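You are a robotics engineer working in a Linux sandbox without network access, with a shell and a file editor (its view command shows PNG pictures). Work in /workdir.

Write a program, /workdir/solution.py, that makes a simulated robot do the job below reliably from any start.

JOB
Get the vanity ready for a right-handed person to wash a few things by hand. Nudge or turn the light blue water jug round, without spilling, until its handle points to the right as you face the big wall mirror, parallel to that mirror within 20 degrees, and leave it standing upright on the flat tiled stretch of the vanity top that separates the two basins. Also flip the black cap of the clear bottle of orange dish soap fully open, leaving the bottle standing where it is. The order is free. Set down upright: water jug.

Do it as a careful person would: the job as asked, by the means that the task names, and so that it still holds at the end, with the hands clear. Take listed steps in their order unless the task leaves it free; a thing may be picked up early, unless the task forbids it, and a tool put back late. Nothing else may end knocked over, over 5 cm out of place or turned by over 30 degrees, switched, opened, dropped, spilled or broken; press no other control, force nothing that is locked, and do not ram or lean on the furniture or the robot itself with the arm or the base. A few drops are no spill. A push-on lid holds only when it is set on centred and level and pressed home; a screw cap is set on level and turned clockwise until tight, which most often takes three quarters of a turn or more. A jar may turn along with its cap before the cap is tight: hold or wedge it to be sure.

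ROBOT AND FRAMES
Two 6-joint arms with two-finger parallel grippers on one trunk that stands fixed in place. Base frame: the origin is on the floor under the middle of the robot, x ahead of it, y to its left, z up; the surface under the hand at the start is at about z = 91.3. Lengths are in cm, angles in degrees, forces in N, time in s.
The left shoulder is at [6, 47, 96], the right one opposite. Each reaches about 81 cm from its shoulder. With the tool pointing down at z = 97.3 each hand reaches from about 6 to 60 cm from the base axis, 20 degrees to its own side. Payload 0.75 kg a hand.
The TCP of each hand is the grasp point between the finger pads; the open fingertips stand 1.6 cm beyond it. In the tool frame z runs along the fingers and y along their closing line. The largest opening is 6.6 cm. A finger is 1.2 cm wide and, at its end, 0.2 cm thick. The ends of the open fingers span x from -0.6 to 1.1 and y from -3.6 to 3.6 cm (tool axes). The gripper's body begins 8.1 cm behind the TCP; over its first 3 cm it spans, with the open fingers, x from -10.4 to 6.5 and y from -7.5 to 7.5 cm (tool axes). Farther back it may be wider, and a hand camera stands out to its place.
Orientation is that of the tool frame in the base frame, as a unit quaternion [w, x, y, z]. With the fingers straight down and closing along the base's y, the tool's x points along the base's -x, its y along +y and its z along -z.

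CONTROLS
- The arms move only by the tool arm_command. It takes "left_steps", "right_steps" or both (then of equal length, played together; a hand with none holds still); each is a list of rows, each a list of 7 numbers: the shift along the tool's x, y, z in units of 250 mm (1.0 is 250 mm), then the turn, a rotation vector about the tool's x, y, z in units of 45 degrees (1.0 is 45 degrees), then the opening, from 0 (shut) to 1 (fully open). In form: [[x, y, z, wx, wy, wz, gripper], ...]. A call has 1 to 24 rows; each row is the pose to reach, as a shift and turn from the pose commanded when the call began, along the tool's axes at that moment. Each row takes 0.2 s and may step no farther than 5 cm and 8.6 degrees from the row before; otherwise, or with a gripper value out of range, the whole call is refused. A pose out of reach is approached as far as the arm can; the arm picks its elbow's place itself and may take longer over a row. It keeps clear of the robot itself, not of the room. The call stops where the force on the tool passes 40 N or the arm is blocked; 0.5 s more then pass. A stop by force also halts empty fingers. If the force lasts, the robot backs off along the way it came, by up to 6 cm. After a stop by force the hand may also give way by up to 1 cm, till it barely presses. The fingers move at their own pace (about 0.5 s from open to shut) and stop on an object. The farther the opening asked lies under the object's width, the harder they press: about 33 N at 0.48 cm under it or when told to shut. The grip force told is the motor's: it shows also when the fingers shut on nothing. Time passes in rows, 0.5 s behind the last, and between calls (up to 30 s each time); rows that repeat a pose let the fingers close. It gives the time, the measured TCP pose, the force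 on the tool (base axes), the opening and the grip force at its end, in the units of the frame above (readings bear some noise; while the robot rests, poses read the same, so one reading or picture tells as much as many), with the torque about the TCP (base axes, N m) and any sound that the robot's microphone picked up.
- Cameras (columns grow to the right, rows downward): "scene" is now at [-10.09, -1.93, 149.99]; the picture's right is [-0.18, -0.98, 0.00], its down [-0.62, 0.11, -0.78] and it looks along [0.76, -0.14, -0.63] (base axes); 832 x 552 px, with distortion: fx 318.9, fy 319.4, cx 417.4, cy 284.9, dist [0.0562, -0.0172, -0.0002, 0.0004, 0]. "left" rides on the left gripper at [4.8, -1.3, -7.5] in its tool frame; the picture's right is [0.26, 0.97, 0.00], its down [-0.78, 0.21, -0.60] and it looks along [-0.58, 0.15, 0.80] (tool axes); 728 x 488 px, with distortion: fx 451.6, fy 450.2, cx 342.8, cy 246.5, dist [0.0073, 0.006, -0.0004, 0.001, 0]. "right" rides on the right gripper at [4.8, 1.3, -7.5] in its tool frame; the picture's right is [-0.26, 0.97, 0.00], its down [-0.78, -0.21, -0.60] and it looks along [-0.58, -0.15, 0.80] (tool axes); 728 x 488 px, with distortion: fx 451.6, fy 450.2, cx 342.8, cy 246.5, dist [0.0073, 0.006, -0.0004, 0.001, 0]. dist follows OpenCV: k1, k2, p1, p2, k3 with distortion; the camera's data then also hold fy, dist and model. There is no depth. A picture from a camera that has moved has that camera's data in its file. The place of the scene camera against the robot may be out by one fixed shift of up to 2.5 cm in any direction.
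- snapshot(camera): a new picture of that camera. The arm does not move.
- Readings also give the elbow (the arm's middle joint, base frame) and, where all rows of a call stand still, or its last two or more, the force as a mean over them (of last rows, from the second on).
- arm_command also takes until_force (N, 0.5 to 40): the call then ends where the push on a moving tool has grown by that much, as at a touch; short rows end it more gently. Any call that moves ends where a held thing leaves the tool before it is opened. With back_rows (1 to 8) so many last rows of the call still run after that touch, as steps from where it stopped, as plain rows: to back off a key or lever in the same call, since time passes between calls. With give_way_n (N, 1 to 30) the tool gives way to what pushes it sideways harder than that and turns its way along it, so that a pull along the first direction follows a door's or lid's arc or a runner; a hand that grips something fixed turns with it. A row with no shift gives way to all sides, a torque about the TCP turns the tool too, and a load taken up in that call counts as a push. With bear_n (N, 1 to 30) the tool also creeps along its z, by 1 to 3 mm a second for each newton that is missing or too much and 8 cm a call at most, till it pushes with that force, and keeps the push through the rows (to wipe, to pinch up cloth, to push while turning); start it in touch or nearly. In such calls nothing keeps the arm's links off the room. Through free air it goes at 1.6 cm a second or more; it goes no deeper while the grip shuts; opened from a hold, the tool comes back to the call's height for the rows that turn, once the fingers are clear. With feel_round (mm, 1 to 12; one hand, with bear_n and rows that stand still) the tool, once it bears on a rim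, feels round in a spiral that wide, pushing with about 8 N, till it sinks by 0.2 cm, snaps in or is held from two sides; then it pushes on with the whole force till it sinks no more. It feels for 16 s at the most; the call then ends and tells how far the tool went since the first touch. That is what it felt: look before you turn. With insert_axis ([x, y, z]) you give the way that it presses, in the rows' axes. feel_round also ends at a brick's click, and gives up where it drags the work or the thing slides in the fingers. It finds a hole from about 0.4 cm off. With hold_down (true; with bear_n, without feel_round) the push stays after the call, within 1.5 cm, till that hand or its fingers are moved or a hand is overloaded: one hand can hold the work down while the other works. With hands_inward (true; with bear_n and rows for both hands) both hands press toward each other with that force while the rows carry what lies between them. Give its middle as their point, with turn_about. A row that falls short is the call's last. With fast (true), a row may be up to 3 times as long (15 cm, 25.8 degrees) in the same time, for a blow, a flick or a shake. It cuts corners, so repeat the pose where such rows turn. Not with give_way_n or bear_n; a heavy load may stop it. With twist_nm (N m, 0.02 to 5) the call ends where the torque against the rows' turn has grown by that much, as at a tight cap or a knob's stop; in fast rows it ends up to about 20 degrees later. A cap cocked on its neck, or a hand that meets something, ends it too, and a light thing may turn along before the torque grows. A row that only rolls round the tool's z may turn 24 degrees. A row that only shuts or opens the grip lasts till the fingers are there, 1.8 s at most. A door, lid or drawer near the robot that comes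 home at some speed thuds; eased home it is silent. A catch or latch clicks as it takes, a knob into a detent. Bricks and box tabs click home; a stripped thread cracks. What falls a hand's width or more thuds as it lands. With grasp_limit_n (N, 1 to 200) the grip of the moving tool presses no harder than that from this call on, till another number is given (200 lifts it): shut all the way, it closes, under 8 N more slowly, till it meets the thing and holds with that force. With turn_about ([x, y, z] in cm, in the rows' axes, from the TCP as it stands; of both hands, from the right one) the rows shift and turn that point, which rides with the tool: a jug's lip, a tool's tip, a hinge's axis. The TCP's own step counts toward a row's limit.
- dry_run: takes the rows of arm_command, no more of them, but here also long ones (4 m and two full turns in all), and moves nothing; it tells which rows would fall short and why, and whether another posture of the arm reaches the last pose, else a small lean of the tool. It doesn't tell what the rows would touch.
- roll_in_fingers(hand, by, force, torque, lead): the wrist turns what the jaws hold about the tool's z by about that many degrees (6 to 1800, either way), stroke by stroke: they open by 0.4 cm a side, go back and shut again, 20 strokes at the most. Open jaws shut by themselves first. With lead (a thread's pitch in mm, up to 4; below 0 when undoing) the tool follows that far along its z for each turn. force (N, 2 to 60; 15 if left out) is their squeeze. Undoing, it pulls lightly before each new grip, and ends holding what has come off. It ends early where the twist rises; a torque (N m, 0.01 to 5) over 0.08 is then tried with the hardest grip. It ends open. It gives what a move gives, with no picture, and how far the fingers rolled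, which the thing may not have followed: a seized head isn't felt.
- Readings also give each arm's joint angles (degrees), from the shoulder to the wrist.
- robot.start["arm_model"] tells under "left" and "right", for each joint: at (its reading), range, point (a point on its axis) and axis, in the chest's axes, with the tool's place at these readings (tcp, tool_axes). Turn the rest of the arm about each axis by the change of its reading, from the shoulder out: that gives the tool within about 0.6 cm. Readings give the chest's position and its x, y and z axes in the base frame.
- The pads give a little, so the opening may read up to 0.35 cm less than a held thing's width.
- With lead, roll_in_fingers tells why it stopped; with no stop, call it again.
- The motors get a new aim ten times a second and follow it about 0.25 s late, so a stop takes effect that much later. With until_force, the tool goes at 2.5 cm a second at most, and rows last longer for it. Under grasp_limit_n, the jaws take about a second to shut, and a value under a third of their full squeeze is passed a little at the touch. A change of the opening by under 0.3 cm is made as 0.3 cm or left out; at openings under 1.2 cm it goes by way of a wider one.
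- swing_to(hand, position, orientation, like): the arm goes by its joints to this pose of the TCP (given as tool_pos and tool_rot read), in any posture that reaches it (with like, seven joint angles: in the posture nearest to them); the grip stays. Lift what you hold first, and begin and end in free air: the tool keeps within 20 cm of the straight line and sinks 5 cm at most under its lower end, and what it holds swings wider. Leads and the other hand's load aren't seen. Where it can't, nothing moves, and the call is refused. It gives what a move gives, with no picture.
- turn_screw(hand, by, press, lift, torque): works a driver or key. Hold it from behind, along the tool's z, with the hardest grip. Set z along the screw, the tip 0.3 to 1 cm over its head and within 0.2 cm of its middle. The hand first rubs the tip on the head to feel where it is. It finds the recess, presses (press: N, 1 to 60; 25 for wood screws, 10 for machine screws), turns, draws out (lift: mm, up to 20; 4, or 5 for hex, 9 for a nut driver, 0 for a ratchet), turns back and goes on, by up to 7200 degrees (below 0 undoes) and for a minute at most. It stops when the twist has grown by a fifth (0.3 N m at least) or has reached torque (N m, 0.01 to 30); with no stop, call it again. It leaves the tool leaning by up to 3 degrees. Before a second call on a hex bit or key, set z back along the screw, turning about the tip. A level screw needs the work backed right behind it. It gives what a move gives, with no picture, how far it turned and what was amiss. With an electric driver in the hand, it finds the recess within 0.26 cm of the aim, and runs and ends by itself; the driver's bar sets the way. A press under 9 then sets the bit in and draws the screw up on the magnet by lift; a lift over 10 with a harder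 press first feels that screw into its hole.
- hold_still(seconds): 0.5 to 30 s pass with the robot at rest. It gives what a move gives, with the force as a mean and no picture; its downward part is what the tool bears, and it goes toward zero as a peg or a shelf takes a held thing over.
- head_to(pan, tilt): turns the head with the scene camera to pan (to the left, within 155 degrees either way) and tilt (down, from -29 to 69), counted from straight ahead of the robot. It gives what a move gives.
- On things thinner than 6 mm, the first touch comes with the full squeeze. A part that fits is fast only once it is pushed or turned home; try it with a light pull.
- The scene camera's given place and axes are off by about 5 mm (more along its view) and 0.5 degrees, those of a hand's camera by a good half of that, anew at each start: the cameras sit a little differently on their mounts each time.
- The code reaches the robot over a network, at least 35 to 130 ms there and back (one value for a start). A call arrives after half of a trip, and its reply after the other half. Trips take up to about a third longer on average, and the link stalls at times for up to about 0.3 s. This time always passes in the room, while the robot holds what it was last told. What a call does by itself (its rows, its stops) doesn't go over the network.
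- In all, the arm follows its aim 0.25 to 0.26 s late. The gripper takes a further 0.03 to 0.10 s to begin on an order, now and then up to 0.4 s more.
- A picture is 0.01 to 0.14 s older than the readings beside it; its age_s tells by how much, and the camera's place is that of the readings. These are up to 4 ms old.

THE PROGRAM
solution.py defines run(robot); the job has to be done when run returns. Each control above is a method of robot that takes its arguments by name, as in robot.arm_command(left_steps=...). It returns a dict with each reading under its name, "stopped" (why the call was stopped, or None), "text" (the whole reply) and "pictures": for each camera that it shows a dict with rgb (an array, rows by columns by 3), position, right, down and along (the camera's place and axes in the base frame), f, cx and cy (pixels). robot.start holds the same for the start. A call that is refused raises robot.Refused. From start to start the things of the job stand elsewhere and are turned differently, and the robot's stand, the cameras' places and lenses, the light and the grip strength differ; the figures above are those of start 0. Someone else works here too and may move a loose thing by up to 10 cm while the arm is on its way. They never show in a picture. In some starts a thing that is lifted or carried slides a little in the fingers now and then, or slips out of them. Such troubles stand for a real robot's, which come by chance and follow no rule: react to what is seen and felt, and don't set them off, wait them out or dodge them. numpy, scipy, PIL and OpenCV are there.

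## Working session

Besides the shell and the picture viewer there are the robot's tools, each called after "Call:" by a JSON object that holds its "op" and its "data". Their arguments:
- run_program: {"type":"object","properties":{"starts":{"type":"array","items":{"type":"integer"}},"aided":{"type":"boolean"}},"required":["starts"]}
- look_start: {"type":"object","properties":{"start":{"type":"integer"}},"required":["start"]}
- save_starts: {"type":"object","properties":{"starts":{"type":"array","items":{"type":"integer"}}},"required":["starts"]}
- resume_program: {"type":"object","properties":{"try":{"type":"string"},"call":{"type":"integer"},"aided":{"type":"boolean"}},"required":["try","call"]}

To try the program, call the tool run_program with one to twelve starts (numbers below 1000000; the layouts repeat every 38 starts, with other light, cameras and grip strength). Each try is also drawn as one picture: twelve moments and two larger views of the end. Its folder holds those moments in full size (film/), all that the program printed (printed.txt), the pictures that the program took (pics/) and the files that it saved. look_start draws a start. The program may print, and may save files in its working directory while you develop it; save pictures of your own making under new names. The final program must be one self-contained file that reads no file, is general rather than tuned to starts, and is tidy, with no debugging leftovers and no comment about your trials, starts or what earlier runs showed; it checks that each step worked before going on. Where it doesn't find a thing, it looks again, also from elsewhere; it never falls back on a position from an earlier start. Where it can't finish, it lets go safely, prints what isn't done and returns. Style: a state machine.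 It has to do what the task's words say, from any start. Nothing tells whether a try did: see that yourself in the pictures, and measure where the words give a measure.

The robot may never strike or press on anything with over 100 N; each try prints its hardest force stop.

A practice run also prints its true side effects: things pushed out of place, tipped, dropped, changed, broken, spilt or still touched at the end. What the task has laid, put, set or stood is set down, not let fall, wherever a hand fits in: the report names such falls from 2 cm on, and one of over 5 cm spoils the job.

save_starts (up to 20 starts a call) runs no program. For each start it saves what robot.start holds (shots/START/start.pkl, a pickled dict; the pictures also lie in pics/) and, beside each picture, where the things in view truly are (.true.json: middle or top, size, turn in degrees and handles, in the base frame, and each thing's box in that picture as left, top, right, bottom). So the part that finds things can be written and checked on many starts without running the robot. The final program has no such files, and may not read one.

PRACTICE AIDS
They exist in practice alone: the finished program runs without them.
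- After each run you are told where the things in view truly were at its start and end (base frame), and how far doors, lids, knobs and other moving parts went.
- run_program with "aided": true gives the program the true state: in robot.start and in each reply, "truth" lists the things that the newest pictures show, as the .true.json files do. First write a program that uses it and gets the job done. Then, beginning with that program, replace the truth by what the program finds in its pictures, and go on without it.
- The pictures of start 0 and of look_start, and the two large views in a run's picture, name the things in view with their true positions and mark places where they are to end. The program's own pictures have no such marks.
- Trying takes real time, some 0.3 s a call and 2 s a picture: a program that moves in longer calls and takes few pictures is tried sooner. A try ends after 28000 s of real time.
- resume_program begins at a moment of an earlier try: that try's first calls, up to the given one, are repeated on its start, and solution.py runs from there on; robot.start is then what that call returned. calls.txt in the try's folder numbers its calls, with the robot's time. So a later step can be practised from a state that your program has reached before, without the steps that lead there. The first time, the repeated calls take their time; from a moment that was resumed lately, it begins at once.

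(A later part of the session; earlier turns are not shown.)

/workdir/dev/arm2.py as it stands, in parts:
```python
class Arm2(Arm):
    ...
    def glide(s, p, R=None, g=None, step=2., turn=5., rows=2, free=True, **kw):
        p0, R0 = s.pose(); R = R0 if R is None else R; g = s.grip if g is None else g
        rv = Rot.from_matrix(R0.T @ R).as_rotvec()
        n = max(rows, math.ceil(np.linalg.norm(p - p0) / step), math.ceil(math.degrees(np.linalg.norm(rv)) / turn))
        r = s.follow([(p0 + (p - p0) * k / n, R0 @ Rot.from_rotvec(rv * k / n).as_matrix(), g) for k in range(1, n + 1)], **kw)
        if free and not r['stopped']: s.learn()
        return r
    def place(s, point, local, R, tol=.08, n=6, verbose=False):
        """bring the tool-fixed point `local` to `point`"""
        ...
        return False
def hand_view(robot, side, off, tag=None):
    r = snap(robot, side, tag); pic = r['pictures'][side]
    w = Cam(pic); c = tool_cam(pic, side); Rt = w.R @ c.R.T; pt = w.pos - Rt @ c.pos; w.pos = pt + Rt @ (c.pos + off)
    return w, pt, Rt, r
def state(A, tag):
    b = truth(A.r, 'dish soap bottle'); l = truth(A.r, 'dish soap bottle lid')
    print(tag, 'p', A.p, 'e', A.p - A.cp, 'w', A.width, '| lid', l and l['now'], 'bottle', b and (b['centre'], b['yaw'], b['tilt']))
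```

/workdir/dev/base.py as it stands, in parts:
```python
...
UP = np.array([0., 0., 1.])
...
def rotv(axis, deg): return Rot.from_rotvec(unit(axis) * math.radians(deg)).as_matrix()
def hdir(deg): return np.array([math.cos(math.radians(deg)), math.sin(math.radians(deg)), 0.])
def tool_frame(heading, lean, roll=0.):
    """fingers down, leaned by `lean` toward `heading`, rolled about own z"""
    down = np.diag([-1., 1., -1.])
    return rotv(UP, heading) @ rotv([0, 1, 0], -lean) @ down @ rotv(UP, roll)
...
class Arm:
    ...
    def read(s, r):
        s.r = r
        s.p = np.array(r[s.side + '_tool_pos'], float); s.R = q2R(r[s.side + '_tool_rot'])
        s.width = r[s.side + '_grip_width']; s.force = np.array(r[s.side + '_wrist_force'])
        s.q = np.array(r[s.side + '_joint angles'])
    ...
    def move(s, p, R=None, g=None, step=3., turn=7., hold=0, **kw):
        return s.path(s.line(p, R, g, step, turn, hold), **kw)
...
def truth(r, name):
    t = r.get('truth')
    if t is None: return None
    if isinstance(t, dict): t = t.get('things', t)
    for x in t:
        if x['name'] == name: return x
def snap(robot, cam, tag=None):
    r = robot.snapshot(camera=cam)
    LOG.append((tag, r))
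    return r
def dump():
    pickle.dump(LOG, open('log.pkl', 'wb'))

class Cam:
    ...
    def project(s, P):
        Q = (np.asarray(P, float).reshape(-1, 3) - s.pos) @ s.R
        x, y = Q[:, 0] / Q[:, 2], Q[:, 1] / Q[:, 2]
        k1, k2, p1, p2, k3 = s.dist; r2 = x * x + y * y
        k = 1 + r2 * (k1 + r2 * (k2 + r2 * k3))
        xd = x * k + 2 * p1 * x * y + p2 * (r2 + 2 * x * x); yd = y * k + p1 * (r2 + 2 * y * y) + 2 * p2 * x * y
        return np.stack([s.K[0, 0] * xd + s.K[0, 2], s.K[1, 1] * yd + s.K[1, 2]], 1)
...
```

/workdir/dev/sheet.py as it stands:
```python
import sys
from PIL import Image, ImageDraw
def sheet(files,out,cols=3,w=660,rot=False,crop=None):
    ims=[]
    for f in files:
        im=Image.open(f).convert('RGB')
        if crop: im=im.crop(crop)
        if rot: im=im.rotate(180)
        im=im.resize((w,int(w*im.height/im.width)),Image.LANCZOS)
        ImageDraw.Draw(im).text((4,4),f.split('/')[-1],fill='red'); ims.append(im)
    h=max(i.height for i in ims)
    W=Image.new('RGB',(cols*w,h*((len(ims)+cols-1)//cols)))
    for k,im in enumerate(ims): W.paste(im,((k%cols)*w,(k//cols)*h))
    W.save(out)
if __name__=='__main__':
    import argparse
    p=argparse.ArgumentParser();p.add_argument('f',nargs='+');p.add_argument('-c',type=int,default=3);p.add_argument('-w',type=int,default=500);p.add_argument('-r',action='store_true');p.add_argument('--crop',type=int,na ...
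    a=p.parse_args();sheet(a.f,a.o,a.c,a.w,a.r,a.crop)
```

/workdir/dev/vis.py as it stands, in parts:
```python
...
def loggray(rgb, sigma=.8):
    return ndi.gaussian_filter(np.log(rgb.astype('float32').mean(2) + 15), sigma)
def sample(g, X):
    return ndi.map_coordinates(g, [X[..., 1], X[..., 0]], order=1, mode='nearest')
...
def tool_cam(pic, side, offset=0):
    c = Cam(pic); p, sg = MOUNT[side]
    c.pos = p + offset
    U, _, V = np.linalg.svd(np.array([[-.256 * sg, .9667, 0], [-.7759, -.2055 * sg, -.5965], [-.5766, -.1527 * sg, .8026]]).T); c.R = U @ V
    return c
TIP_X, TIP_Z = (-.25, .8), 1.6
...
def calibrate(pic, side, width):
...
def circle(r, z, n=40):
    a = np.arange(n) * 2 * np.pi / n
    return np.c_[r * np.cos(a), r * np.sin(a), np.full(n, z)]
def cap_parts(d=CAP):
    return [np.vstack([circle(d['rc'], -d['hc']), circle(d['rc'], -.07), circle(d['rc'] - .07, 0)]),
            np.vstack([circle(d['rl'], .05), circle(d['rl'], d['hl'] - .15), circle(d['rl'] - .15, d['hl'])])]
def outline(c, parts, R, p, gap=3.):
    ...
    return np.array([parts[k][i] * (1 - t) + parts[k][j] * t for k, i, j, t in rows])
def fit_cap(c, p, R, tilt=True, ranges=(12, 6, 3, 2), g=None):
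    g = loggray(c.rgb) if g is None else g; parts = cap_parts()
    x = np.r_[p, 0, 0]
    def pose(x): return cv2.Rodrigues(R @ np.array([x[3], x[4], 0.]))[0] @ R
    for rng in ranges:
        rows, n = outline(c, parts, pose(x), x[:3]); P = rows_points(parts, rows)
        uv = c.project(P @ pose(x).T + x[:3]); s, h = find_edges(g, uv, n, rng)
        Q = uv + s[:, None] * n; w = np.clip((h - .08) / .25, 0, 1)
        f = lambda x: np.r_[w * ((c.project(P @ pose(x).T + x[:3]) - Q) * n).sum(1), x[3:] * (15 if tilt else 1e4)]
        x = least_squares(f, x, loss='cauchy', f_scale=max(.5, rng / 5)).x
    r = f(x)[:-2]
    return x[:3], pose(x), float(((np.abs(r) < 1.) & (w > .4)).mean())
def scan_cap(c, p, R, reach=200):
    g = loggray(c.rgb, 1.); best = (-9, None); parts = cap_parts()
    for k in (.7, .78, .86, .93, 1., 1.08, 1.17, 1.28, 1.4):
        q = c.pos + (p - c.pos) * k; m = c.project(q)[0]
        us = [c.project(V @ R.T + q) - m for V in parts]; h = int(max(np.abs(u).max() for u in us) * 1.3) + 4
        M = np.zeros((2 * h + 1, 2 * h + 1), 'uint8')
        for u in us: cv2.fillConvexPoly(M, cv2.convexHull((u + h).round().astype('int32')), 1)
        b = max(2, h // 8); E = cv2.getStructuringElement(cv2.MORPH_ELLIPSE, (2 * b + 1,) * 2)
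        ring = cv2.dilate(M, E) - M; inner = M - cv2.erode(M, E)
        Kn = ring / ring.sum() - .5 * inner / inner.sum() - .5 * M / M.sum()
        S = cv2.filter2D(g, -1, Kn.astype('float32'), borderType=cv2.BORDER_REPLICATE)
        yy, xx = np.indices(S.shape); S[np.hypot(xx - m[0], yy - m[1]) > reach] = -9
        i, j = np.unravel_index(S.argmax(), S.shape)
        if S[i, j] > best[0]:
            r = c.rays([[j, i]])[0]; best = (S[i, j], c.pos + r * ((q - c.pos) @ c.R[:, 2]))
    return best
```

Call:
{"op": "run_program", "data": {"starts": [0], "aided": true}}

```text
start 0: the program ran to its end; ended at 30 s after 30 calls; force stops 0; side effects: none; picture: runs/007_start0/film.png
truly, at the start (base frame, cm): water jug middle [43.4, 22.8, 98.3], turned 104.0 degrees; dish soap bottle lid middle [57.7, -26.2, 110.7], turned to -0.0 degrees (shut 0.0, open 150.0); grey cleaning cloth middle [32.9, 38.7, 92.6], its own corners [[22.5, 30.3, 86.7], [47.0, 33.9, 93.3], [46.7, 41.8, 89.5], [21.3, 46.4, 87.4]], 36% lying open; dish soap bottle middle [57.8, -26.2, 100.8], turned -62.0 degrees; window side drain stopper middle [48.5, 56.5, 80.1], slid to 0.0 (shut 0.0, open 0.8); doorway side drain stopper middle [48.5, -58.0, 80.1], slid to 0.0 (shut 0.0, open 0.8); measuring tub lid middle [32.4, -88.8, 111.8], turned -60.0 degrees; doorway side hot tap middle [68.8, -47.1, 95.9], turned to 0.0 degrees (shut 0.0, open 80.0); window side cold tap middle [68.8, 47.4, 95.9], turned to 0.0 degrees (shut 0.0, open 80.0); measuring tub middle [32.4, -88.8, 101.3], turned -60.0 degrees
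truly, at the end (base frame, cm): water jug middle [43.4, 22.8, 98.3], turned 104.0 degrees; dish soap bottle lid middle [56.5, -27.5, 110.7], turned to -0.0 degrees (shut 0.0, open 150.0); dish soap bottle middle [56.5, -27.4, 100.8], turned -63.0 degrees; grey cleaning cloth middle [32.9, 38.7, 92.6], its own corners [[22.5, 30.3, 86.7], [47.0, 33.9, 93.3], [46.7, 41.8, 89.5], [21.3, 46.4, 87.4]], 36% lying open; doorway side hot tap middle [68.8, -47.1, 95.9], turned to 0.0 degrees (shut 0.0, open 80.0); orange cleaning cloth middle [42.7, -5.1, 94.5], its own corners [[39.4, -18.4, 91.6], [54.2, -6.1, 91.6], [48.4, 3.9, 91.6], [29.4, 0.0, 91.6]], 57% lying open; window side drain stopper middle [48.5, 56.5, 80.1], slid to 0.0 (shut 0.0, open 0.8); window side cold tap middle [68.8, 47.4, 95.9], turned to 0.0 degrees (shut 0.0, open 80.0)
truly, parts that move: dish soap bottle lid turns from 0 (shut) to 150 (open) degrees: -0 at the start, -0 to 0.1 on the way, -0 at the end; window side drain stopper slides from 0 (shut) to 8 (open) mm: 0 at the start, 0 to 0 on the way, 0 at the end; doorway side drain stopper slides from 0 (shut) to 8 (open) mm: 0 at the start, 0 to 0 on the way, 0 at the end; doorway side hot tap turns from 0 (shut) to 80 (open) degrees: 0 at the start, 0 to 0 on the way, 0 at the end; window side cold tap turns from 0 (shut) to 80 (open) degrees: 0 at the start, 0 to 0 on the way, 0 at the end
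[-0.33 -0.19  0.09] [1. 1. 1. 1.]
cap [ 57.68 -25.87 111.34] 1.0
cap [ 57.64 -26.33 111.33] 0.582089552238806 low corner [-1.22 -0.26  2.22] fk [-0.08  0.03 -0.05]
    place [ 1.65  0.42 -1.29] 0.3
    place [ 0.06 -0.16 -0.09] 0.1
cap [ 57.65 -26.39 111.23] 0.6130952380952381 low corner [0.42 0.36 1.13] fk [-0.13  0.05 -0.05]
    place [ 0.07 -0.22 -0.99] 0.1
    place [-0.04 -0.05  0.14] 0.2
    place [0.1 0.  0.2] 0.4
    place [0.04 0.09 0.06] 0.8
cap [ 57.62 -26.41 111.2 ] 0.8703703703703703 low corner [0.43 0.09 0.12] fk [-0.08  0.04 -0.07]
    place [0.   0.06 0.04] 0.8
cap [ 57.62 -26.41 111.21] 0.8641975308641975 low corner [0.43 0.09 0.12] {1: array([-0.1 , -0.26, -0.55, -0.29,  0.06, -0.15]), -1: array([ 0.13,  1.8 ,  0.43, -0.16,  0.61,  0.05])}
shut p [ 57.24 -26.72 112.89] e [-0.2  -0.1  -0.08] w 2.02 | lid -0.0 bottle ([57.9, -26.3, 100.8], -62.0, 0)
3 p [ 57.35 -26.77 112.89] e [-0.12 -0.26 -0.22] w 2.02 | lid 0.1 bottle ([57.8, -26.4, 100.8], -62.0, 1)
6 p [ 57.4  -26.58 112.88] e [-0.14 -0.12 -0.31] w 2.02 | lid 0.1 bottle ([57.8, -26.4, 100.8], -63.0, 0)
9 p [ 57.54 -26.61 112.88] e [-0.15 -0.04 -0.38] w 2.02 | lid 0.1 bottle ([57.7, -26.5, 100.8], -62.0, 1)
12 p [ 57.63 -26.55 112.89] e [-0.08 -0.19 -0.43] w 1.99 | lid 0.1 bottle ([57.5, -26.7, 100.9], -63.0, 3)
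15 p [ 57.78 -26.66 113.08] e [-0.08 -0.19 -0.3 ] w 2.1 | lid 0.0 bottle ([56.0, -27.7, 100.9], -63.0, 3)
STOPPED stopped in row 1 (right hand): the held thing left the tool; the commanded pose is now the measured one
18 p [ 57.88 -26.59 113.08] e [0. 0. 0.] w 0.0 | lid -0.0 bottle ([56.6, -27.4, 100.8], -63.0, 0)
0.3 p [ 57.86 -26.6  113.51] e [-0.2  -0.09  0.08] w 0.0 | lid -0.0 bottle ([56.5, -27.4, 100.8], -63.0, 0)
0.6 p [ 57.8  -26.63 113.83] e [-0.26 -0.13  0.1 ] w 0.0 | lid -0.0 bottle ([56.5, -27.4, 100.8], -63.0, 0)
0.9 p [ 57.77 -26.63 114.46] e [-0.29 -0.12  0.43] w 0.0 | lid -0.0 bottle ([56.5, -27.4, 100.8], -63.0, 0)
1.2 p [ 57.69 -26.64 114.95] e [-0.37 -0.13  0.62] w 0.0 | lid -0.0 bottle ([56.5, -27.4, 100.8], -63.0, 0)
down p [ 57.87 -26.57 113.36] e [-0.18 -0.    0.83] w 0.0 | lid -0.0 bottle ([56.5, -27.4, 100.8], -63.0, 0)
open p [ 57.91 -26.6  113.02] e [-0.14 -0.03  0.49] w 4.62 | lid -0.0 bottle ([56.5, -27.4, 100.8], -63.0, 0)
back p [ 54.02 -28.69 114.83] e [ 0.38  0.23 -0.7 ] w 4.62 | lid -0.0 bottle ([56.5, -27.4, 100.8], -63.0, 0)
```

```bash
cd /workdir; D=$(ls -d runs/* | tail -1); head -20 $D/printed.txt;  python3 dev/sheet.py -r -w 380 -c 3 --crop 180 0 560 300 $(ls $D/pics/*right.png | tail -6)
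```

```text
[-0.33 -0.19  0.09] [1. 1. 1. 1.]
cap [ 57.68 -25.87 111.34] 1.0
cap [ 57.64 -26.33 111.33] 0.582089552238806 low corner [-1.22 -0.26  2.22] fk [-0.08  0.03 -0.05]
    place [ 1.65  0.42 -1.29] 0.3
    place [ 0.06 -0.16 -0.09] 0.1
cap [ 57.65 -26.39 111.23] 0.6130952380952381 low corner [0.42 0.36 1.13] fk [-0.13  0.05 -0.05]
    place [ 0.07 -0.22 -0.99] 0.1
    place [-0.04 -0.05  0.14] 0.2
    place [0.1 0.  0.2] 0.4
    place [0.04 0.09 0.06] 0.8
cap [ 57.62 -26.41 111.2 ] 0.8703703703703703 low corner [0.43 0.09 0.12] fk [-0.08  0.04 -0.07]
    place [0.   0.06 0.04] 0.8
cap [ 57.62 -26.41 111.21] 0.8641975308641975 low corner [0.43 0.09 0.12] {1: array([-0.1 , -0.26, -0.55, -0.29,  0.06, -0.15]), -1: array([ 0.13,  1.8 ,  0.43, -0.16,  0.61,  0.05])}
shut p [ 57.24 -26.72 112.89] e [-0.2  -0.1  -0.08] w 2.02 | lid -0.0 bottle ([57.9, -26.3, 100.8], -62.0, 0)
3 p [ 57.35 -26.77 112.89] e [-0.12 -0.26 -0.22] w 2.02 | lid 0.1 bottle ([57.8, -26.4, 100.8], -62.0, 1)
6 p [ 57.4  -26.58 112.88] e [-0.14 -0.12 -0.31] w 2.02 | lid 0.1 bottle ([57.8, -26.4, 100.8], -63.0, 0)
9 p [ 57.54 -26.61 112.88] e [-0.15 -0.04 -0.38] w 2.02 | lid 0.1 bottle ([57.7, -26.5, 100.8], -62.0, 1)
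12 p [ 57.63 -26.55 112.89] e [-0.08 -0.19 -0.43] w 1.99 | lid 0.1 bottle ([57.5, -26.7, 100.9], -63.0, 3)
15 p [ 57.78 -26.66 113.08] e [-0.08 -0.19 -0.3 ] w 2.1 | lid 0.0 bottle ([56.0, -27.7, 100.9], -63.0, 3)
STOPPED stopped in row 1 (right hand): the held thing left the tool; the commanded pose is now the measured one
```

View /workdir/view/a.png

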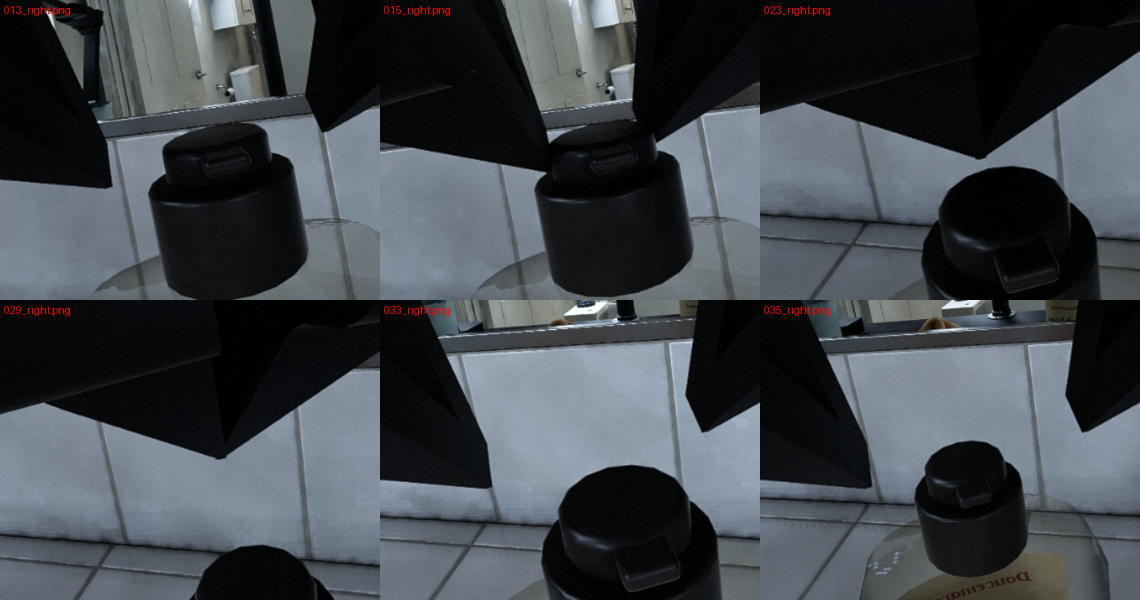

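```bash
cd /workdir/dev; cat > t7.py <<'EOF'
exec(open('base.py').read()+open('kin.py').read()+open('vis.py').read())
from PIL import Image
off=np.array([-.33,-.19,.09])
L=pickle.load(open('../runs/004_start0/log.pkl','rb')); tiles=[]
for tag,r in L:
    if 'right' not in r['pictures'] or tag not in 'cdeg': continue
    pic=r['pictures']['right']
    w=Cam(pic); c=tool_cam(pic,'right'); Rt=w.R@c.R.T; pt=w.pos-Rt@c.pos; w.pos=pt+Rt@(c.pos+off)
    sc,p=scan_cap(w,np.array([57.8,-26.2,110.3]),np.eye(3)); p,R,q=fit_cap(w,p,np.eye(3)); R=R@rotv(UP,28)
    m=w.project(p-.8*UP)[0].astype(int); S=3; h=130
    im=np.pad(((w.rgb/255.)**.5*255).astype('uint8'),((200,200),(200,200),(0,0)))
    t=cv2.resize(im[m[1]+200-h:m[1]+200+h,m[0]+200-h:m[0]+200+h],None,fx=S,fy=S,interpolation=cv2.INTER_CUBIC)
    def dots(P,col):
        for x in (w.project(np.array(P)@R.T+p)-m+h+.5)*S: cv2.circle(t,tuple(x.astype(int)),2,col,-1)
    dots([[x,y,z] for x in (-1.55,) for y in (-.42,.42) for z in (.42,.68)],(255,0,0))
    dots(circle(1.45,0,24),(0,255,0));dots(circle(1.45,-1.76,24),(0,255,0))
    dots(circle(1,-1.8,24)*[1.9,2.9,1],(255,255,0));dots(circle(1,-3,24)*[2.4,3.7,1],(0,255,255))
    tiles.append(t[::-1,::-1])
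Image.fromarray(np.vstack([np.hstack(tiles[:2]),np.hstack(tiles[2:])])).save('../view/a.png')
EOF
python3 t7.py
```

```text
(no output)
```

View /workdir/view/a.png

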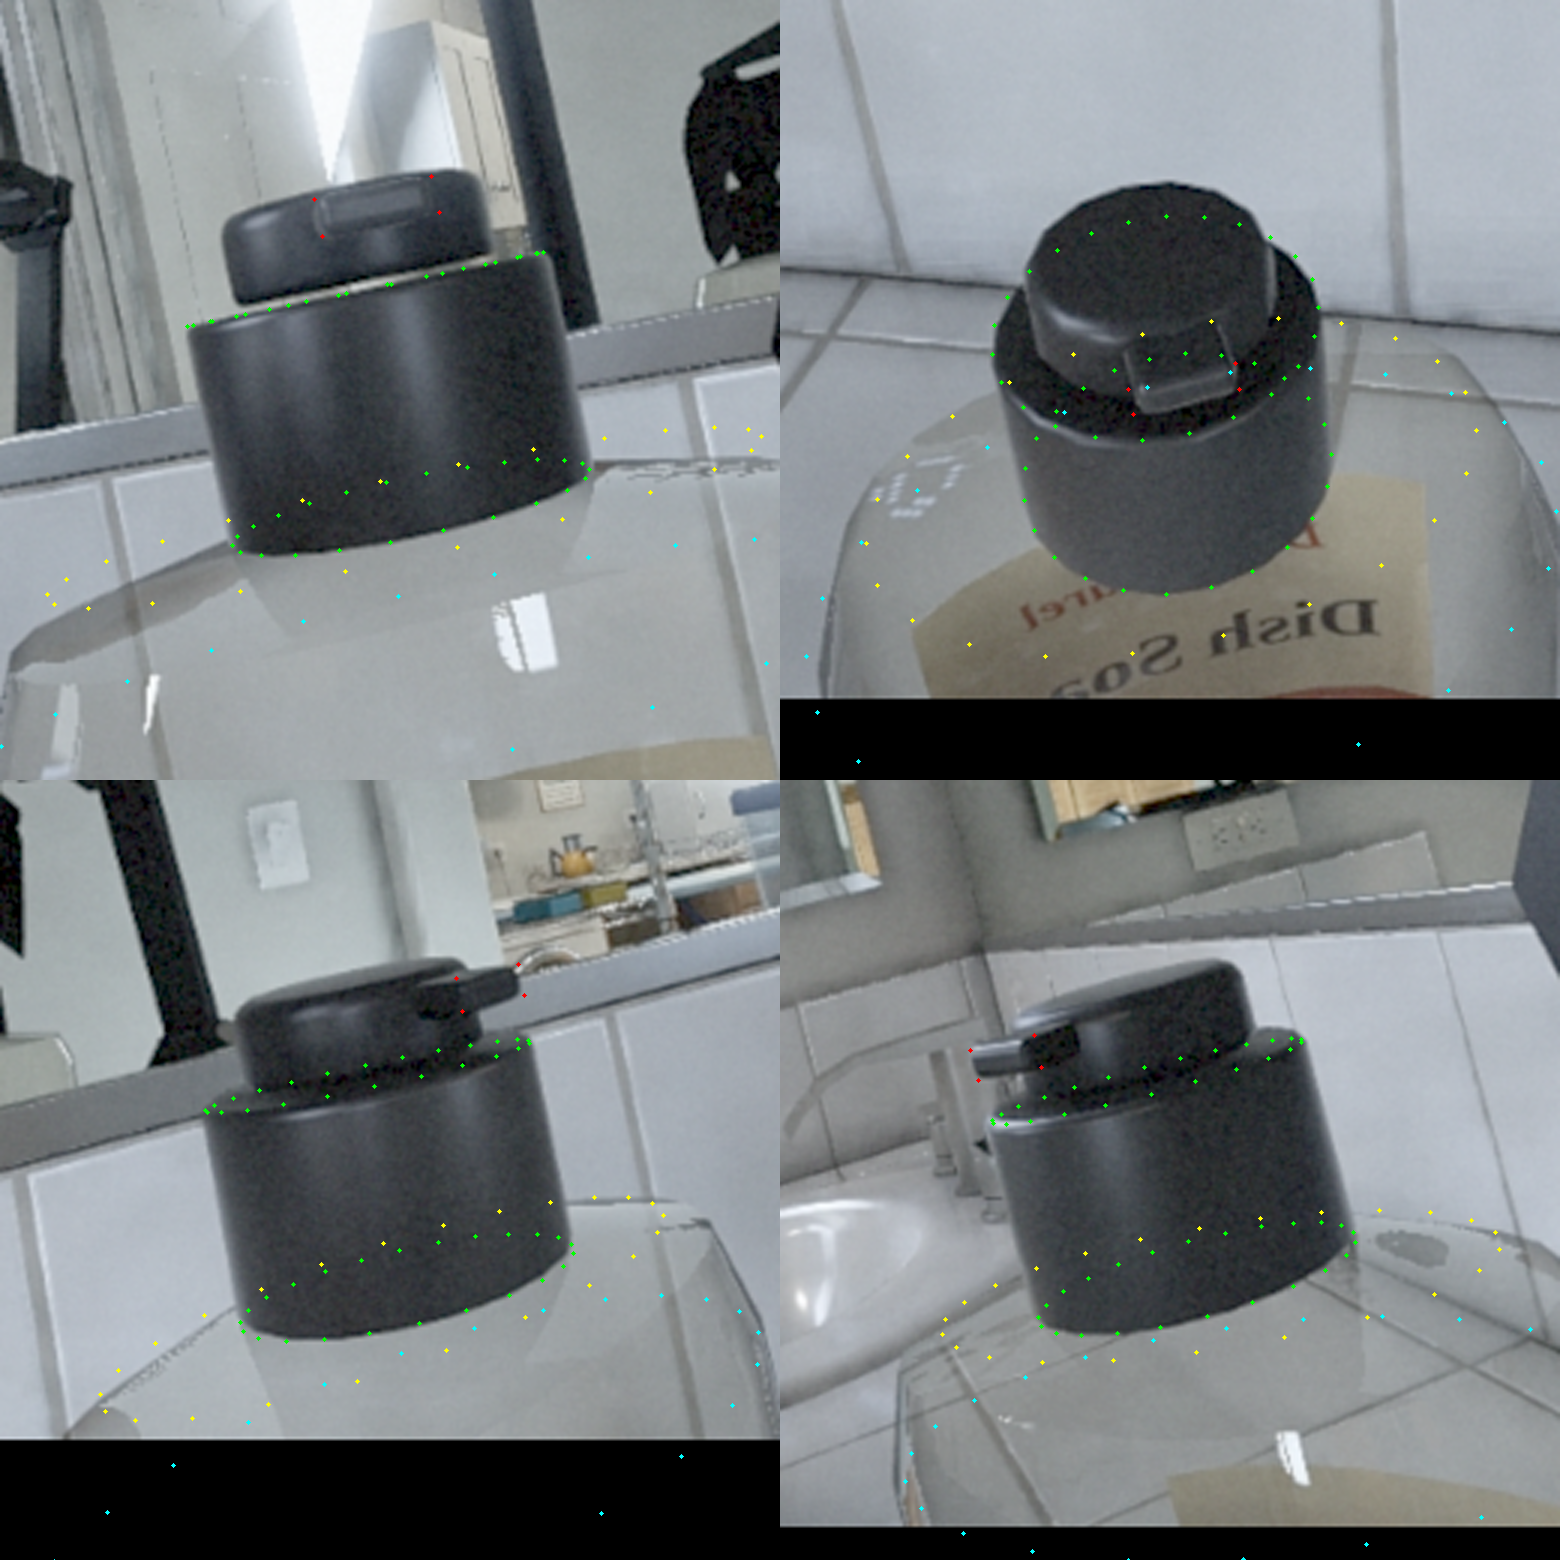

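```bash
cd /workdir/dev; python3 - <<'EOF'
s=open('vis.py').read()
s=s.replace("""circle(d['rl'] - .15, d['hl'])])]""","""circle(d['rl'] - .15, d['hl'])]),
            np.array([[x, y, z] for x in (-1.53, -.8) for y in (-.41, .41) for z in (.44, .68)])]""")
open('vis.py','w').write(s)
EOF
cat > e5.py <<'EOF'
def run(robot):
    off, good = calibrate(robot.start['pictures']['right'], 'right', 6.6); print(off, good)
    c = np.array(truth(robot.start, 'dish soap bottle')['centre']) + 9.5 * UP
    A = Arm2(robot, 'right'); u = hdir(28); lean = 80; RB = rotv(UP, 28)
    bearing = math.degrees(math.atan2(c[1] + 47, c[0] - 6)); head = max(28, bearing + 11)
    R = tool_frame(28, 35)
    A.glide(c - 8 * u + 6 * UP, R, step=3)
    w, pt, Rt, r = hand_view(robot, 'right', off, 'far')
    sc, c = scan_cap(w, c, RB); c, Rc, q = fit_cap(w, c, RB); print('cap', c, q)
    R = tool_frame(head, lean, 90); W = 1.3
    tip = np.array([.28, W / 2 + .1, TIP_Z])
    def goal(c, back): return c - (1.25 + back) * u + .17 * UP
    A.glide(goal(c, 5.) - R @ tip, R, g=.7); print(A.q)
    w, pt, Rt, r = hand_view(robot, 'right', off, 'near')
    c, Rc, q = fit_cap(w, c, RB); print('cap', c, q)
    A.glide(goal(c, 2.) - R @ tip, R, g=W / 6.6, hold=3); print(A.q, A.width)
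    for back in (1., .5, .5, 0):
        w, pt, Rt, r = hand_view(robot, 'right', off, 'near')
        c, Rc, q = fit_cap(w, c, RB); print('cap', c, q, 'tip', RB.T @ (pt + Rt @ tip - c))
        A.place(goal(c, back), tip, R, tol=np.array([.12, .12, .07]), verbose=True)
    w, pt, Rt, r = hand_view(robot, 'right', off, 'pre')
    c, Rc, q = fit_cap(w, c, RB); print('cap', c, q, 'tip', RB.T @ (pt + Rt @ tip - c), A.q); state(A, 'in')
    for wd in (1.65, 2., 2.35, 2.7, 3.05, 3.4, 4., 5.):
        r = A.move(A.cp, g=wd / 6.6, hold=1); state(A, wd); snap(robot, 'right', wd)
        if r['stopped']: break
    A.move(A.cp - 5 * u, hold=1); state(A, 'back'); snap(robot, 'right', 'back')
    dump()
EOF
cat base.py kin.py vis.py arm2.py e5.py > ../solution.py
```

```text
(no output)
```

Call:
{"op": "run_program", "data": {"starts": [0], "aided": true}}

```text
start 0: the program ran to its end; ended at 35 s after 38 calls; force stops 0; side effects: none; picture: runs/008_start0/film.png
truly, at the start (base frame, cm): water jug middle [43.4, 22.8, 98.3], turned 104.0 degrees; dish soap bottle lid middle [57.7, -26.2, 110.7], turned to -0.0 degrees (shut 0.0, open 150.0); grey cleaning cloth middle [32.9, 38.7, 92.6], its own corners [[22.5, 30.3, 86.7], [47.0, 33.9, 93.3], [46.7, 41.8, 89.5], [21.3, 46.4, 87.4]], 36% lying open; dish soap bottle middle [57.8, -26.2, 100.8], turned -62.0 degrees; window side drain stopper middle [48.5, 56.5, 80.1], slid to 0.0 (shut 0.0, open 0.8); doorway side drain stopper middle [48.5, -58.0, 80.1], slid to 0.0 (shut 0.0, open 0.8); measuring tub lid middle [32.4, -88.8, 111.8], turned -60.0 degrees; doorway side hot tap middle [68.8, -47.1, 95.9], turned to 0.0 degrees (shut 0.0, open 80.0); window side cold tap middle [68.8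, 47.4, 95.9], turned to 0.0 degrees (shut 0.0, open 80.0); measuring tub middle [32.4, -88.8, 101.3], turned -60.0 degrees
truly, at the end (base frame, cm): water jug middle [43.4, 22.8, 98.3], turned 104.0 degrees; dish soap bottle lid middle [57.7, -26.2, 110.7], turned to -0.0 degrees (shut 0.0, open 150.0); dish soap bottle middle [57.8, -26.2, 100.8], turned -62.0 degrees; grey cleaning cloth middle [32.9, 38.7, 92.6], its own corners [[22.5, 30.3, 86.7], [47.0, 33.9, 93.3], [46.7, 41.8, 89.5], [21.3, 46.4, 87.4]], 36% lying open; orange cleaning cloth middle [42.7, -5.1, 94.5], its own corners [[39.4, -18.4, 91.6], [54.2, -6.1, 91.6], [48.4, 3.9, 91.6], [29.4, 0.0, 91.6]], 57% lying open; doorway side hot tap middle [68.8, -47.1, 95.9], turned to 0.0 degrees (shut 0.0, open 80.0); window side drain stopper middle [48.5, 56.5, 80.1], slid to 0.0 (shut 0.0, open 0.8); doorway side drain stopper middle [48.5, -58.0, 80.1], slid to 0.0 (shut 0.0, open 0.8); window side cold tap middle [68.8, 47.4, 95.9], turned to 0.0 degrees (shut 0.0, open 80.0)
truly, parts that move: dish soap bottle lid turns from 0 (shut) to 150 (open) degrees: -0 at the start, -0 to -0 on the way, -0 at the end; window side drain stopper slides from 0 (shut) to 8 (open) mm: 0 at the start, 0 to 0 on the way, 0 at the end; doorway side drain stopper slides from 0 (shut) to 8 (open) mm: 0 at the start, 0 to 0 on the way, 0 at the end; doorway side hot tap turns from 0 (shut) to 80 (open) degrees: 0 at the start, 0 to 0 on the way, 0 at the end; window side cold tap turns from 0 (shut) to 80 (open) degrees: 0 at the start, 0 to 0 on the way, 0 at the end
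[-0.33 -0.19  0.09] [1. 1. 1. 1.]
cap [ 57.69 -25.88 111.32] 1.0
[ 12.6  -8.6   0.  122.  121.   22.9 -37.2]
cap [ 55.17 -26.59 111.62] 0.10569105691056911
[ 13.7  -8.1   0.  121.1 121.7  22.  -37.4] 1.29
cap [ 54.7  -26.72 111.62] 0.11304347826086956 tip [-2.78 -0.36  0.06]
    place [0.4  0.54 0.13] 0.5
    place [-0.01  0.01  0.03] 0.6
cap [ 54.25 -26.65 111.67] 0.08148148148148149 tip [-1.83 -0.34  0.14]
    place [-0.02  0.31  0.08] 0.6
    place [ 0.02 -0.   -0.  ] 0.6
cap [ 53.77 -26.55 111.63] 0.09848484848484848 tip [-1.33 -0.34  0.24]
    place [-0.46  0.1  -0.04] 0.6
    place [-0.02  0.08 -0.28] 0.5
    place [-0.01  0.01  0.04] 0.7
cap [ 52.98 -26.59 111.97] 0.08571428571428572 tip [-0.94 -0.41 -0.2 ]
    place [-0.35  0.2   0.38] 0.7
    place [ 0.12 -0.05  0.07] 0.9
    place [ 0.07 -0.01  0.27] 0.9
    place [ 0.07 -0.11 -0.09] 1.0
    place [-0.05  0.05 -0.29] 0.8
    place [-0.05  0.01  0.11] 1.0
cap [ 52.09 -26.54 112.26] 0.07482993197278912 tip [-0.44 -0.58 -0.08] [ 16.4  -8.8   0.  121.1 126.7  19.2 -40.6]
in p [ 50.54 -28.38 111.65] e [ 0.46  0.04 -1.18] w 1.29 | lid -0.0 bottle ([57.8, -26.2, 100.8], -62.0, 0)
1.65 p [ 50.54 -28.4  111.65] e [ 0.46  0.02 -1.18] w 1.71 | lid -0.0 bottle ([57.8, -26.2, 100.8], -62.0, 0)
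2.0 p [ 50.55 -28.41 111.67] e [ 0.47  0.01 -1.16] w 1.99 | lid -0.0 bottle ([57.8, -26.2, 100.8], -62.0, 0)
2.35 p [ 50.56 -28.41 111.68] e [ 0.48  0.01 -1.15] w 2.3 | lid -0.0 bottle ([57.8, -26.2, 100.8], -62.0, 0)
2.7 p [ 50.52 -28.36 111.68] e [ 0.44  0.06 -1.15] w 2.69 | lid -0.0 bottle ([57.8, -26.2, 100.8], -62.0, 0)
3.05 p [ 50.53 -28.37 111.69] e [ 0.45  0.05 -1.14] w 3.0 | lid -0.0 bottle ([57.8, -26.2, 100.8], -62.0, 0)
3.4 p [ 50.54 -28.41 111.57] e [ 0.46  0.01 -1.26] w 3.39 | lid -0.0 bottle ([57.8, -26.2, 100.8], -62.0, 0)
4.0 p [ 50.54 -28.4  111.58] e [ 0.46  0.02 -1.25] w 4.0 | lid -0.0 bottle ([57.8, -26.2, 100.8], -62.0, 0)
5.0 p [ 50.62 -28.43 111.64] e [ 0.54 -0.01 -1.19] w 5.01 | lid -0.0 bottle ([57.8, -26.2, 100.8], -62.0, 0)
back p [ 46.2  -30.52 112.  ] e [ 0.54  0.24 -0.83] w 5.01 | lid -0.0 bottle ([57.8, -26.2, 100.8], -62.0, 0)
```

```bash
cd /workdir; D=$(ls -d runs/* | tail -1); head -12 $D/printed.txt;  python3 dev/sheet.py -w 400 -c 4 --crop 130 0 560 330 $(ls $D/pics/*right.png | tail -12)
```

```text
[-0.33 -0.19  0.09] [1. 1. 1. 1.]
cap [ 57.69 -25.88 111.32] 1.0
[ 12.6  -8.6   0.  122.  121.   22.9 -37.2]
cap [ 55.17 -26.59 111.62] 0.10569105691056911
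[ 13.7  -8.1   0.  121.1 121.7  22.  -37.4] 1.29
cap [ 54.7  -26.72 111.62] 0.11304347826086956 tip [-2.78 -0.36  0.06]
    place [0.4  0.54 0.13] 0.5
    place [-0.01  0.01  0.03] 0.6
cap [ 54.25 -26.65 111.67] 0.08148148148148149 tip [-1.83 -0.34  0.14]
    place [-0.02  0.31  0.08] 0.6
    place [ 0.02 -0.   -0.  ] 0.6
cap [ 53.77 -26.55 111.63] 0.09848484848484848 tip [-1.33 -0.34  0.24]
```

View /workdir/view/a.png

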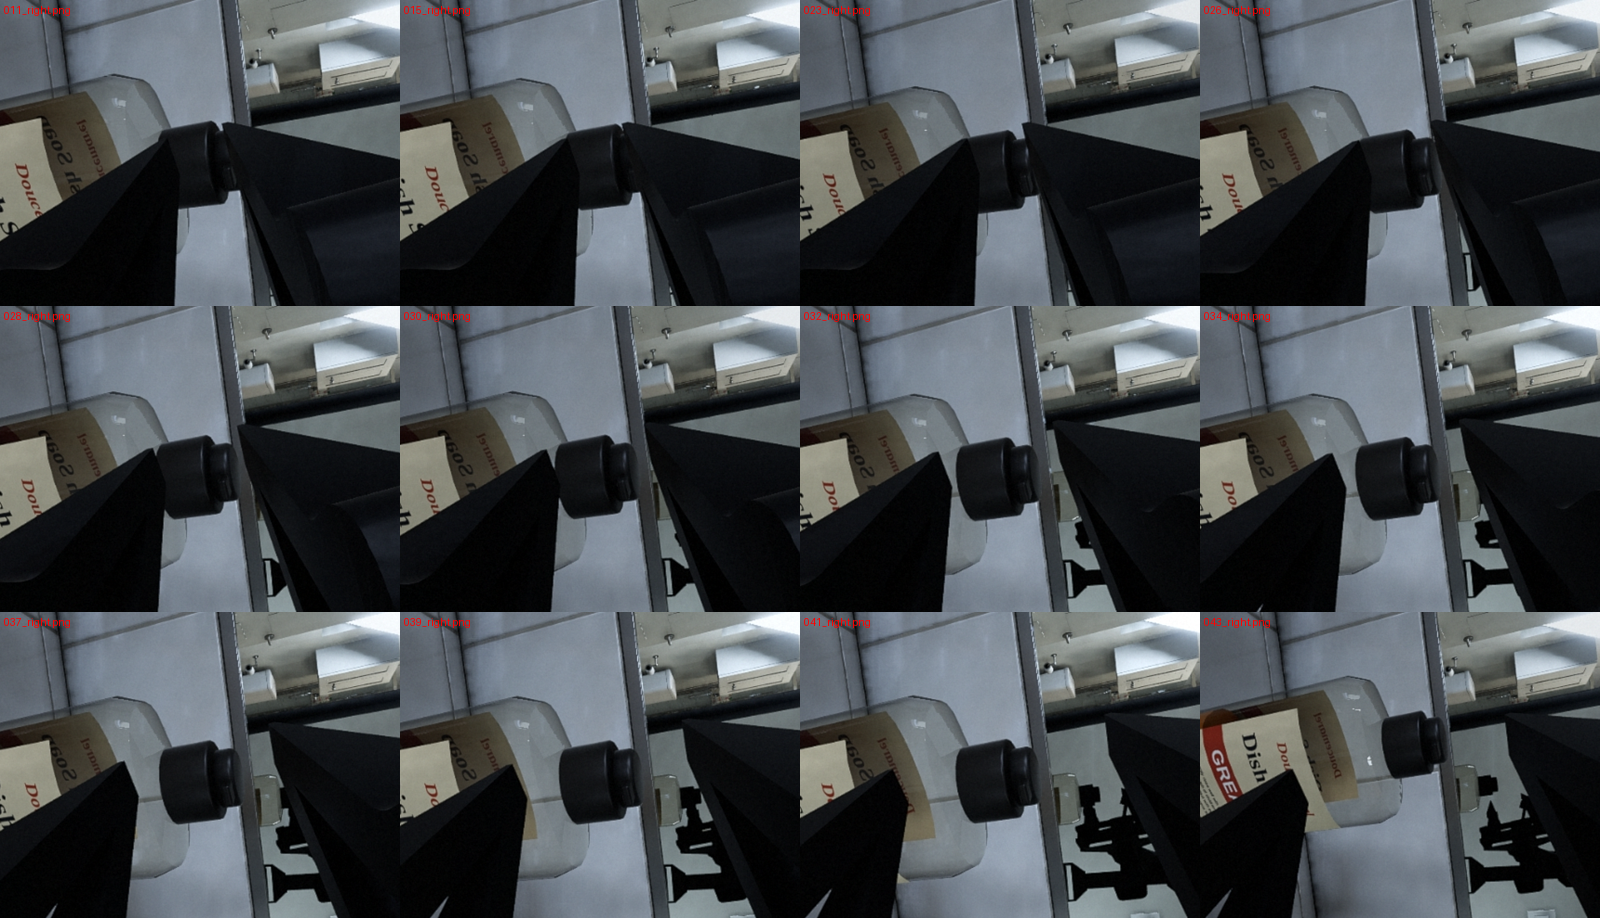

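```bash
cd /workdir/dev; python3 - <<'EOF'
s=open('vis.py').read()
s=s.replace("def fit_cap(c, p, R, tilt=True, ranges=(12, 6, 3, 2), g=None):","""def finger_mask(c, pt, Rt, width):
    M = np.zeros(c.rgb.shape[:2], 'uint8')
    for sy in (-1, 1):
        P = [[x + dx * t, sy * (width / 2 + y + dy * t), TIP_Z - t] for t in (0, 5.) for x, dx in ((TIP_X[0], -.37), (TIP_X[1], .22)) for y, dy in ((0, .05), (.2, .42))]
        cv2.fillConvexPoly(M, cv2.convexHull(c.project(np.array(P) @ Rt.T + pt).round().astype('int32')), 1)
    return cv2.dilate(M, np.ones((11, 11), 'uint8'))
def fit_cap(c, p, R, tilt=True, ranges=(12, 6, 3, 2), g=None):""")
s=s.replace("Q = uv + s[:, None] * n; w = np.clip((h - .08) / .25, 0, 1)\n        f = lambda x: np.r_","Q = uv + s[:, None] * n; free = (sample(c.hidden, uv) == 0) & (sample(c.hidden, Q) == 0); w = np.clip((h - .08) / .25, 0, 1) * free\n        f = lambda x: np.r_")
s=s.replace("(w > .4)).mean())","(w > .4)).sum() / max(free.sum(), .6 * len(free)))")
s=s.replace("g = loggray(c.rgb, 1.); best = (-9, None)","g = loggray(c.rgb, 1.); g = np.where(c.hidden > 0, np.median(g[c.hidden == 0]) - .3, g).astype('float32'); best = (-9, None)")
open('vis.py','w').write(s)
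s=open('arm2.py').read()
s=s.replace("def hand_view(robot, side, off, tag=None):\n    r = snap(robot, side, tag);","def hand_view(A, off, tag=None):\n    robot, side = A.robot, A.side\n    r = snap(robot, side, tag); r['width'] = A.width;")
s=s.replace("    return w, pt, Rt, r","    w.hidden = finger_mask(w, pt, Rt, A.width)\n    return w, pt, Rt, r")
open('arm2.py','w').write(s)
EOF
cat > e5.py <<'EOF'
def run(robot):
    off, good = calibrate(robot.start['pictures']['right'], 'right', 6.6); print(off, good)
    c = np.array(truth(robot.start, 'dish soap bottle')['centre']) + 9.5 * UP
    A = Arm2(robot, 'right'); u = hdir(28); lean = 80; RB = rotv(UP, 28)
    bearing = math.degrees(math.atan2(c[1] + 47, c[0] - 6)); head = max(28, bearing + 11)
    R = tool_frame(28, 35)
    A.glide(c - 8 * u + 6 * UP, R, step=3)
    w, pt, Rt, r = hand_view(A, off, 'far')
    sc, c = scan_cap(w, c, RB); c, Rc, q = fit_cap(w, c, RB); print('cap', c, q)
    R = tool_frame(head, lean, 90); W = 1.3
    tip = np.array([.28, W / 2 + .1, TIP_Z])
    def goal(c, back): return c - (1.25 + back) * u + .17 * UP
    A.glide(goal(c, 5.) - R @ tip, R); print(A.q)
    w, pt, Rt, r = hand_view(A, off, 'near')
    sc, c = scan_cap(w, c, RB, 80); c, Rc, q = fit_cap(w, c, RB); print('cap', c, q)
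    for back in (1.7,):
        A.glide(goal(c, back) - R @ tip, R, g=.7, hold=2); A.place(goal(c, back), tip, R, tol=np.array([.2, .2, .1]), verbose=True)
        w, pt, Rt, r = hand_view(A, off, 'near')
        sc, c = scan_cap(w, c, RB, 50); c, Rc, q = fit_cap(w, c, RB); print('cap', c, q, 'tip', RB.T @ (pt + Rt @ tip - c), np.degrees(Rot.from_matrix(Rc@RB.T).as_rotvec()))
    A.move(A.cp, g=W / 6.6, hold=2); print(A.q, A.width)
    for back in (.9, .5, 0):
        A.place(goal(c, back), tip, R, tol=np.array([.12, .12, .07]), verbose=True)
        w, pt, Rt, r = hand_view(A, off, 'near')
        c2, Rc, q = fit_cap(w, c, RB, tilt=False, ranges=(6, 3, 2)); print('cap', c2, q, 'tip', RB.T @ (pt + Rt @ tip - c2)); state(A, 'in')
    for wd in (1.65, 2., 2.35, 2.7, 3.05, 3.4, 4., 5.):
        r = A.move(A.cp, g=wd / 6.6, hold=1); state(A, wd); snap(robot, 'right', wd)
        if r['stopped']: break
    A.move(A.cp - 5 * u, hold=1); state(A, 'back'); snap(robot, 'right', 'back')
    dump()
EOF
cat base.py kin.py vis.py arm2.py e5.py > ../solution.py
```

```text
(no output)
```

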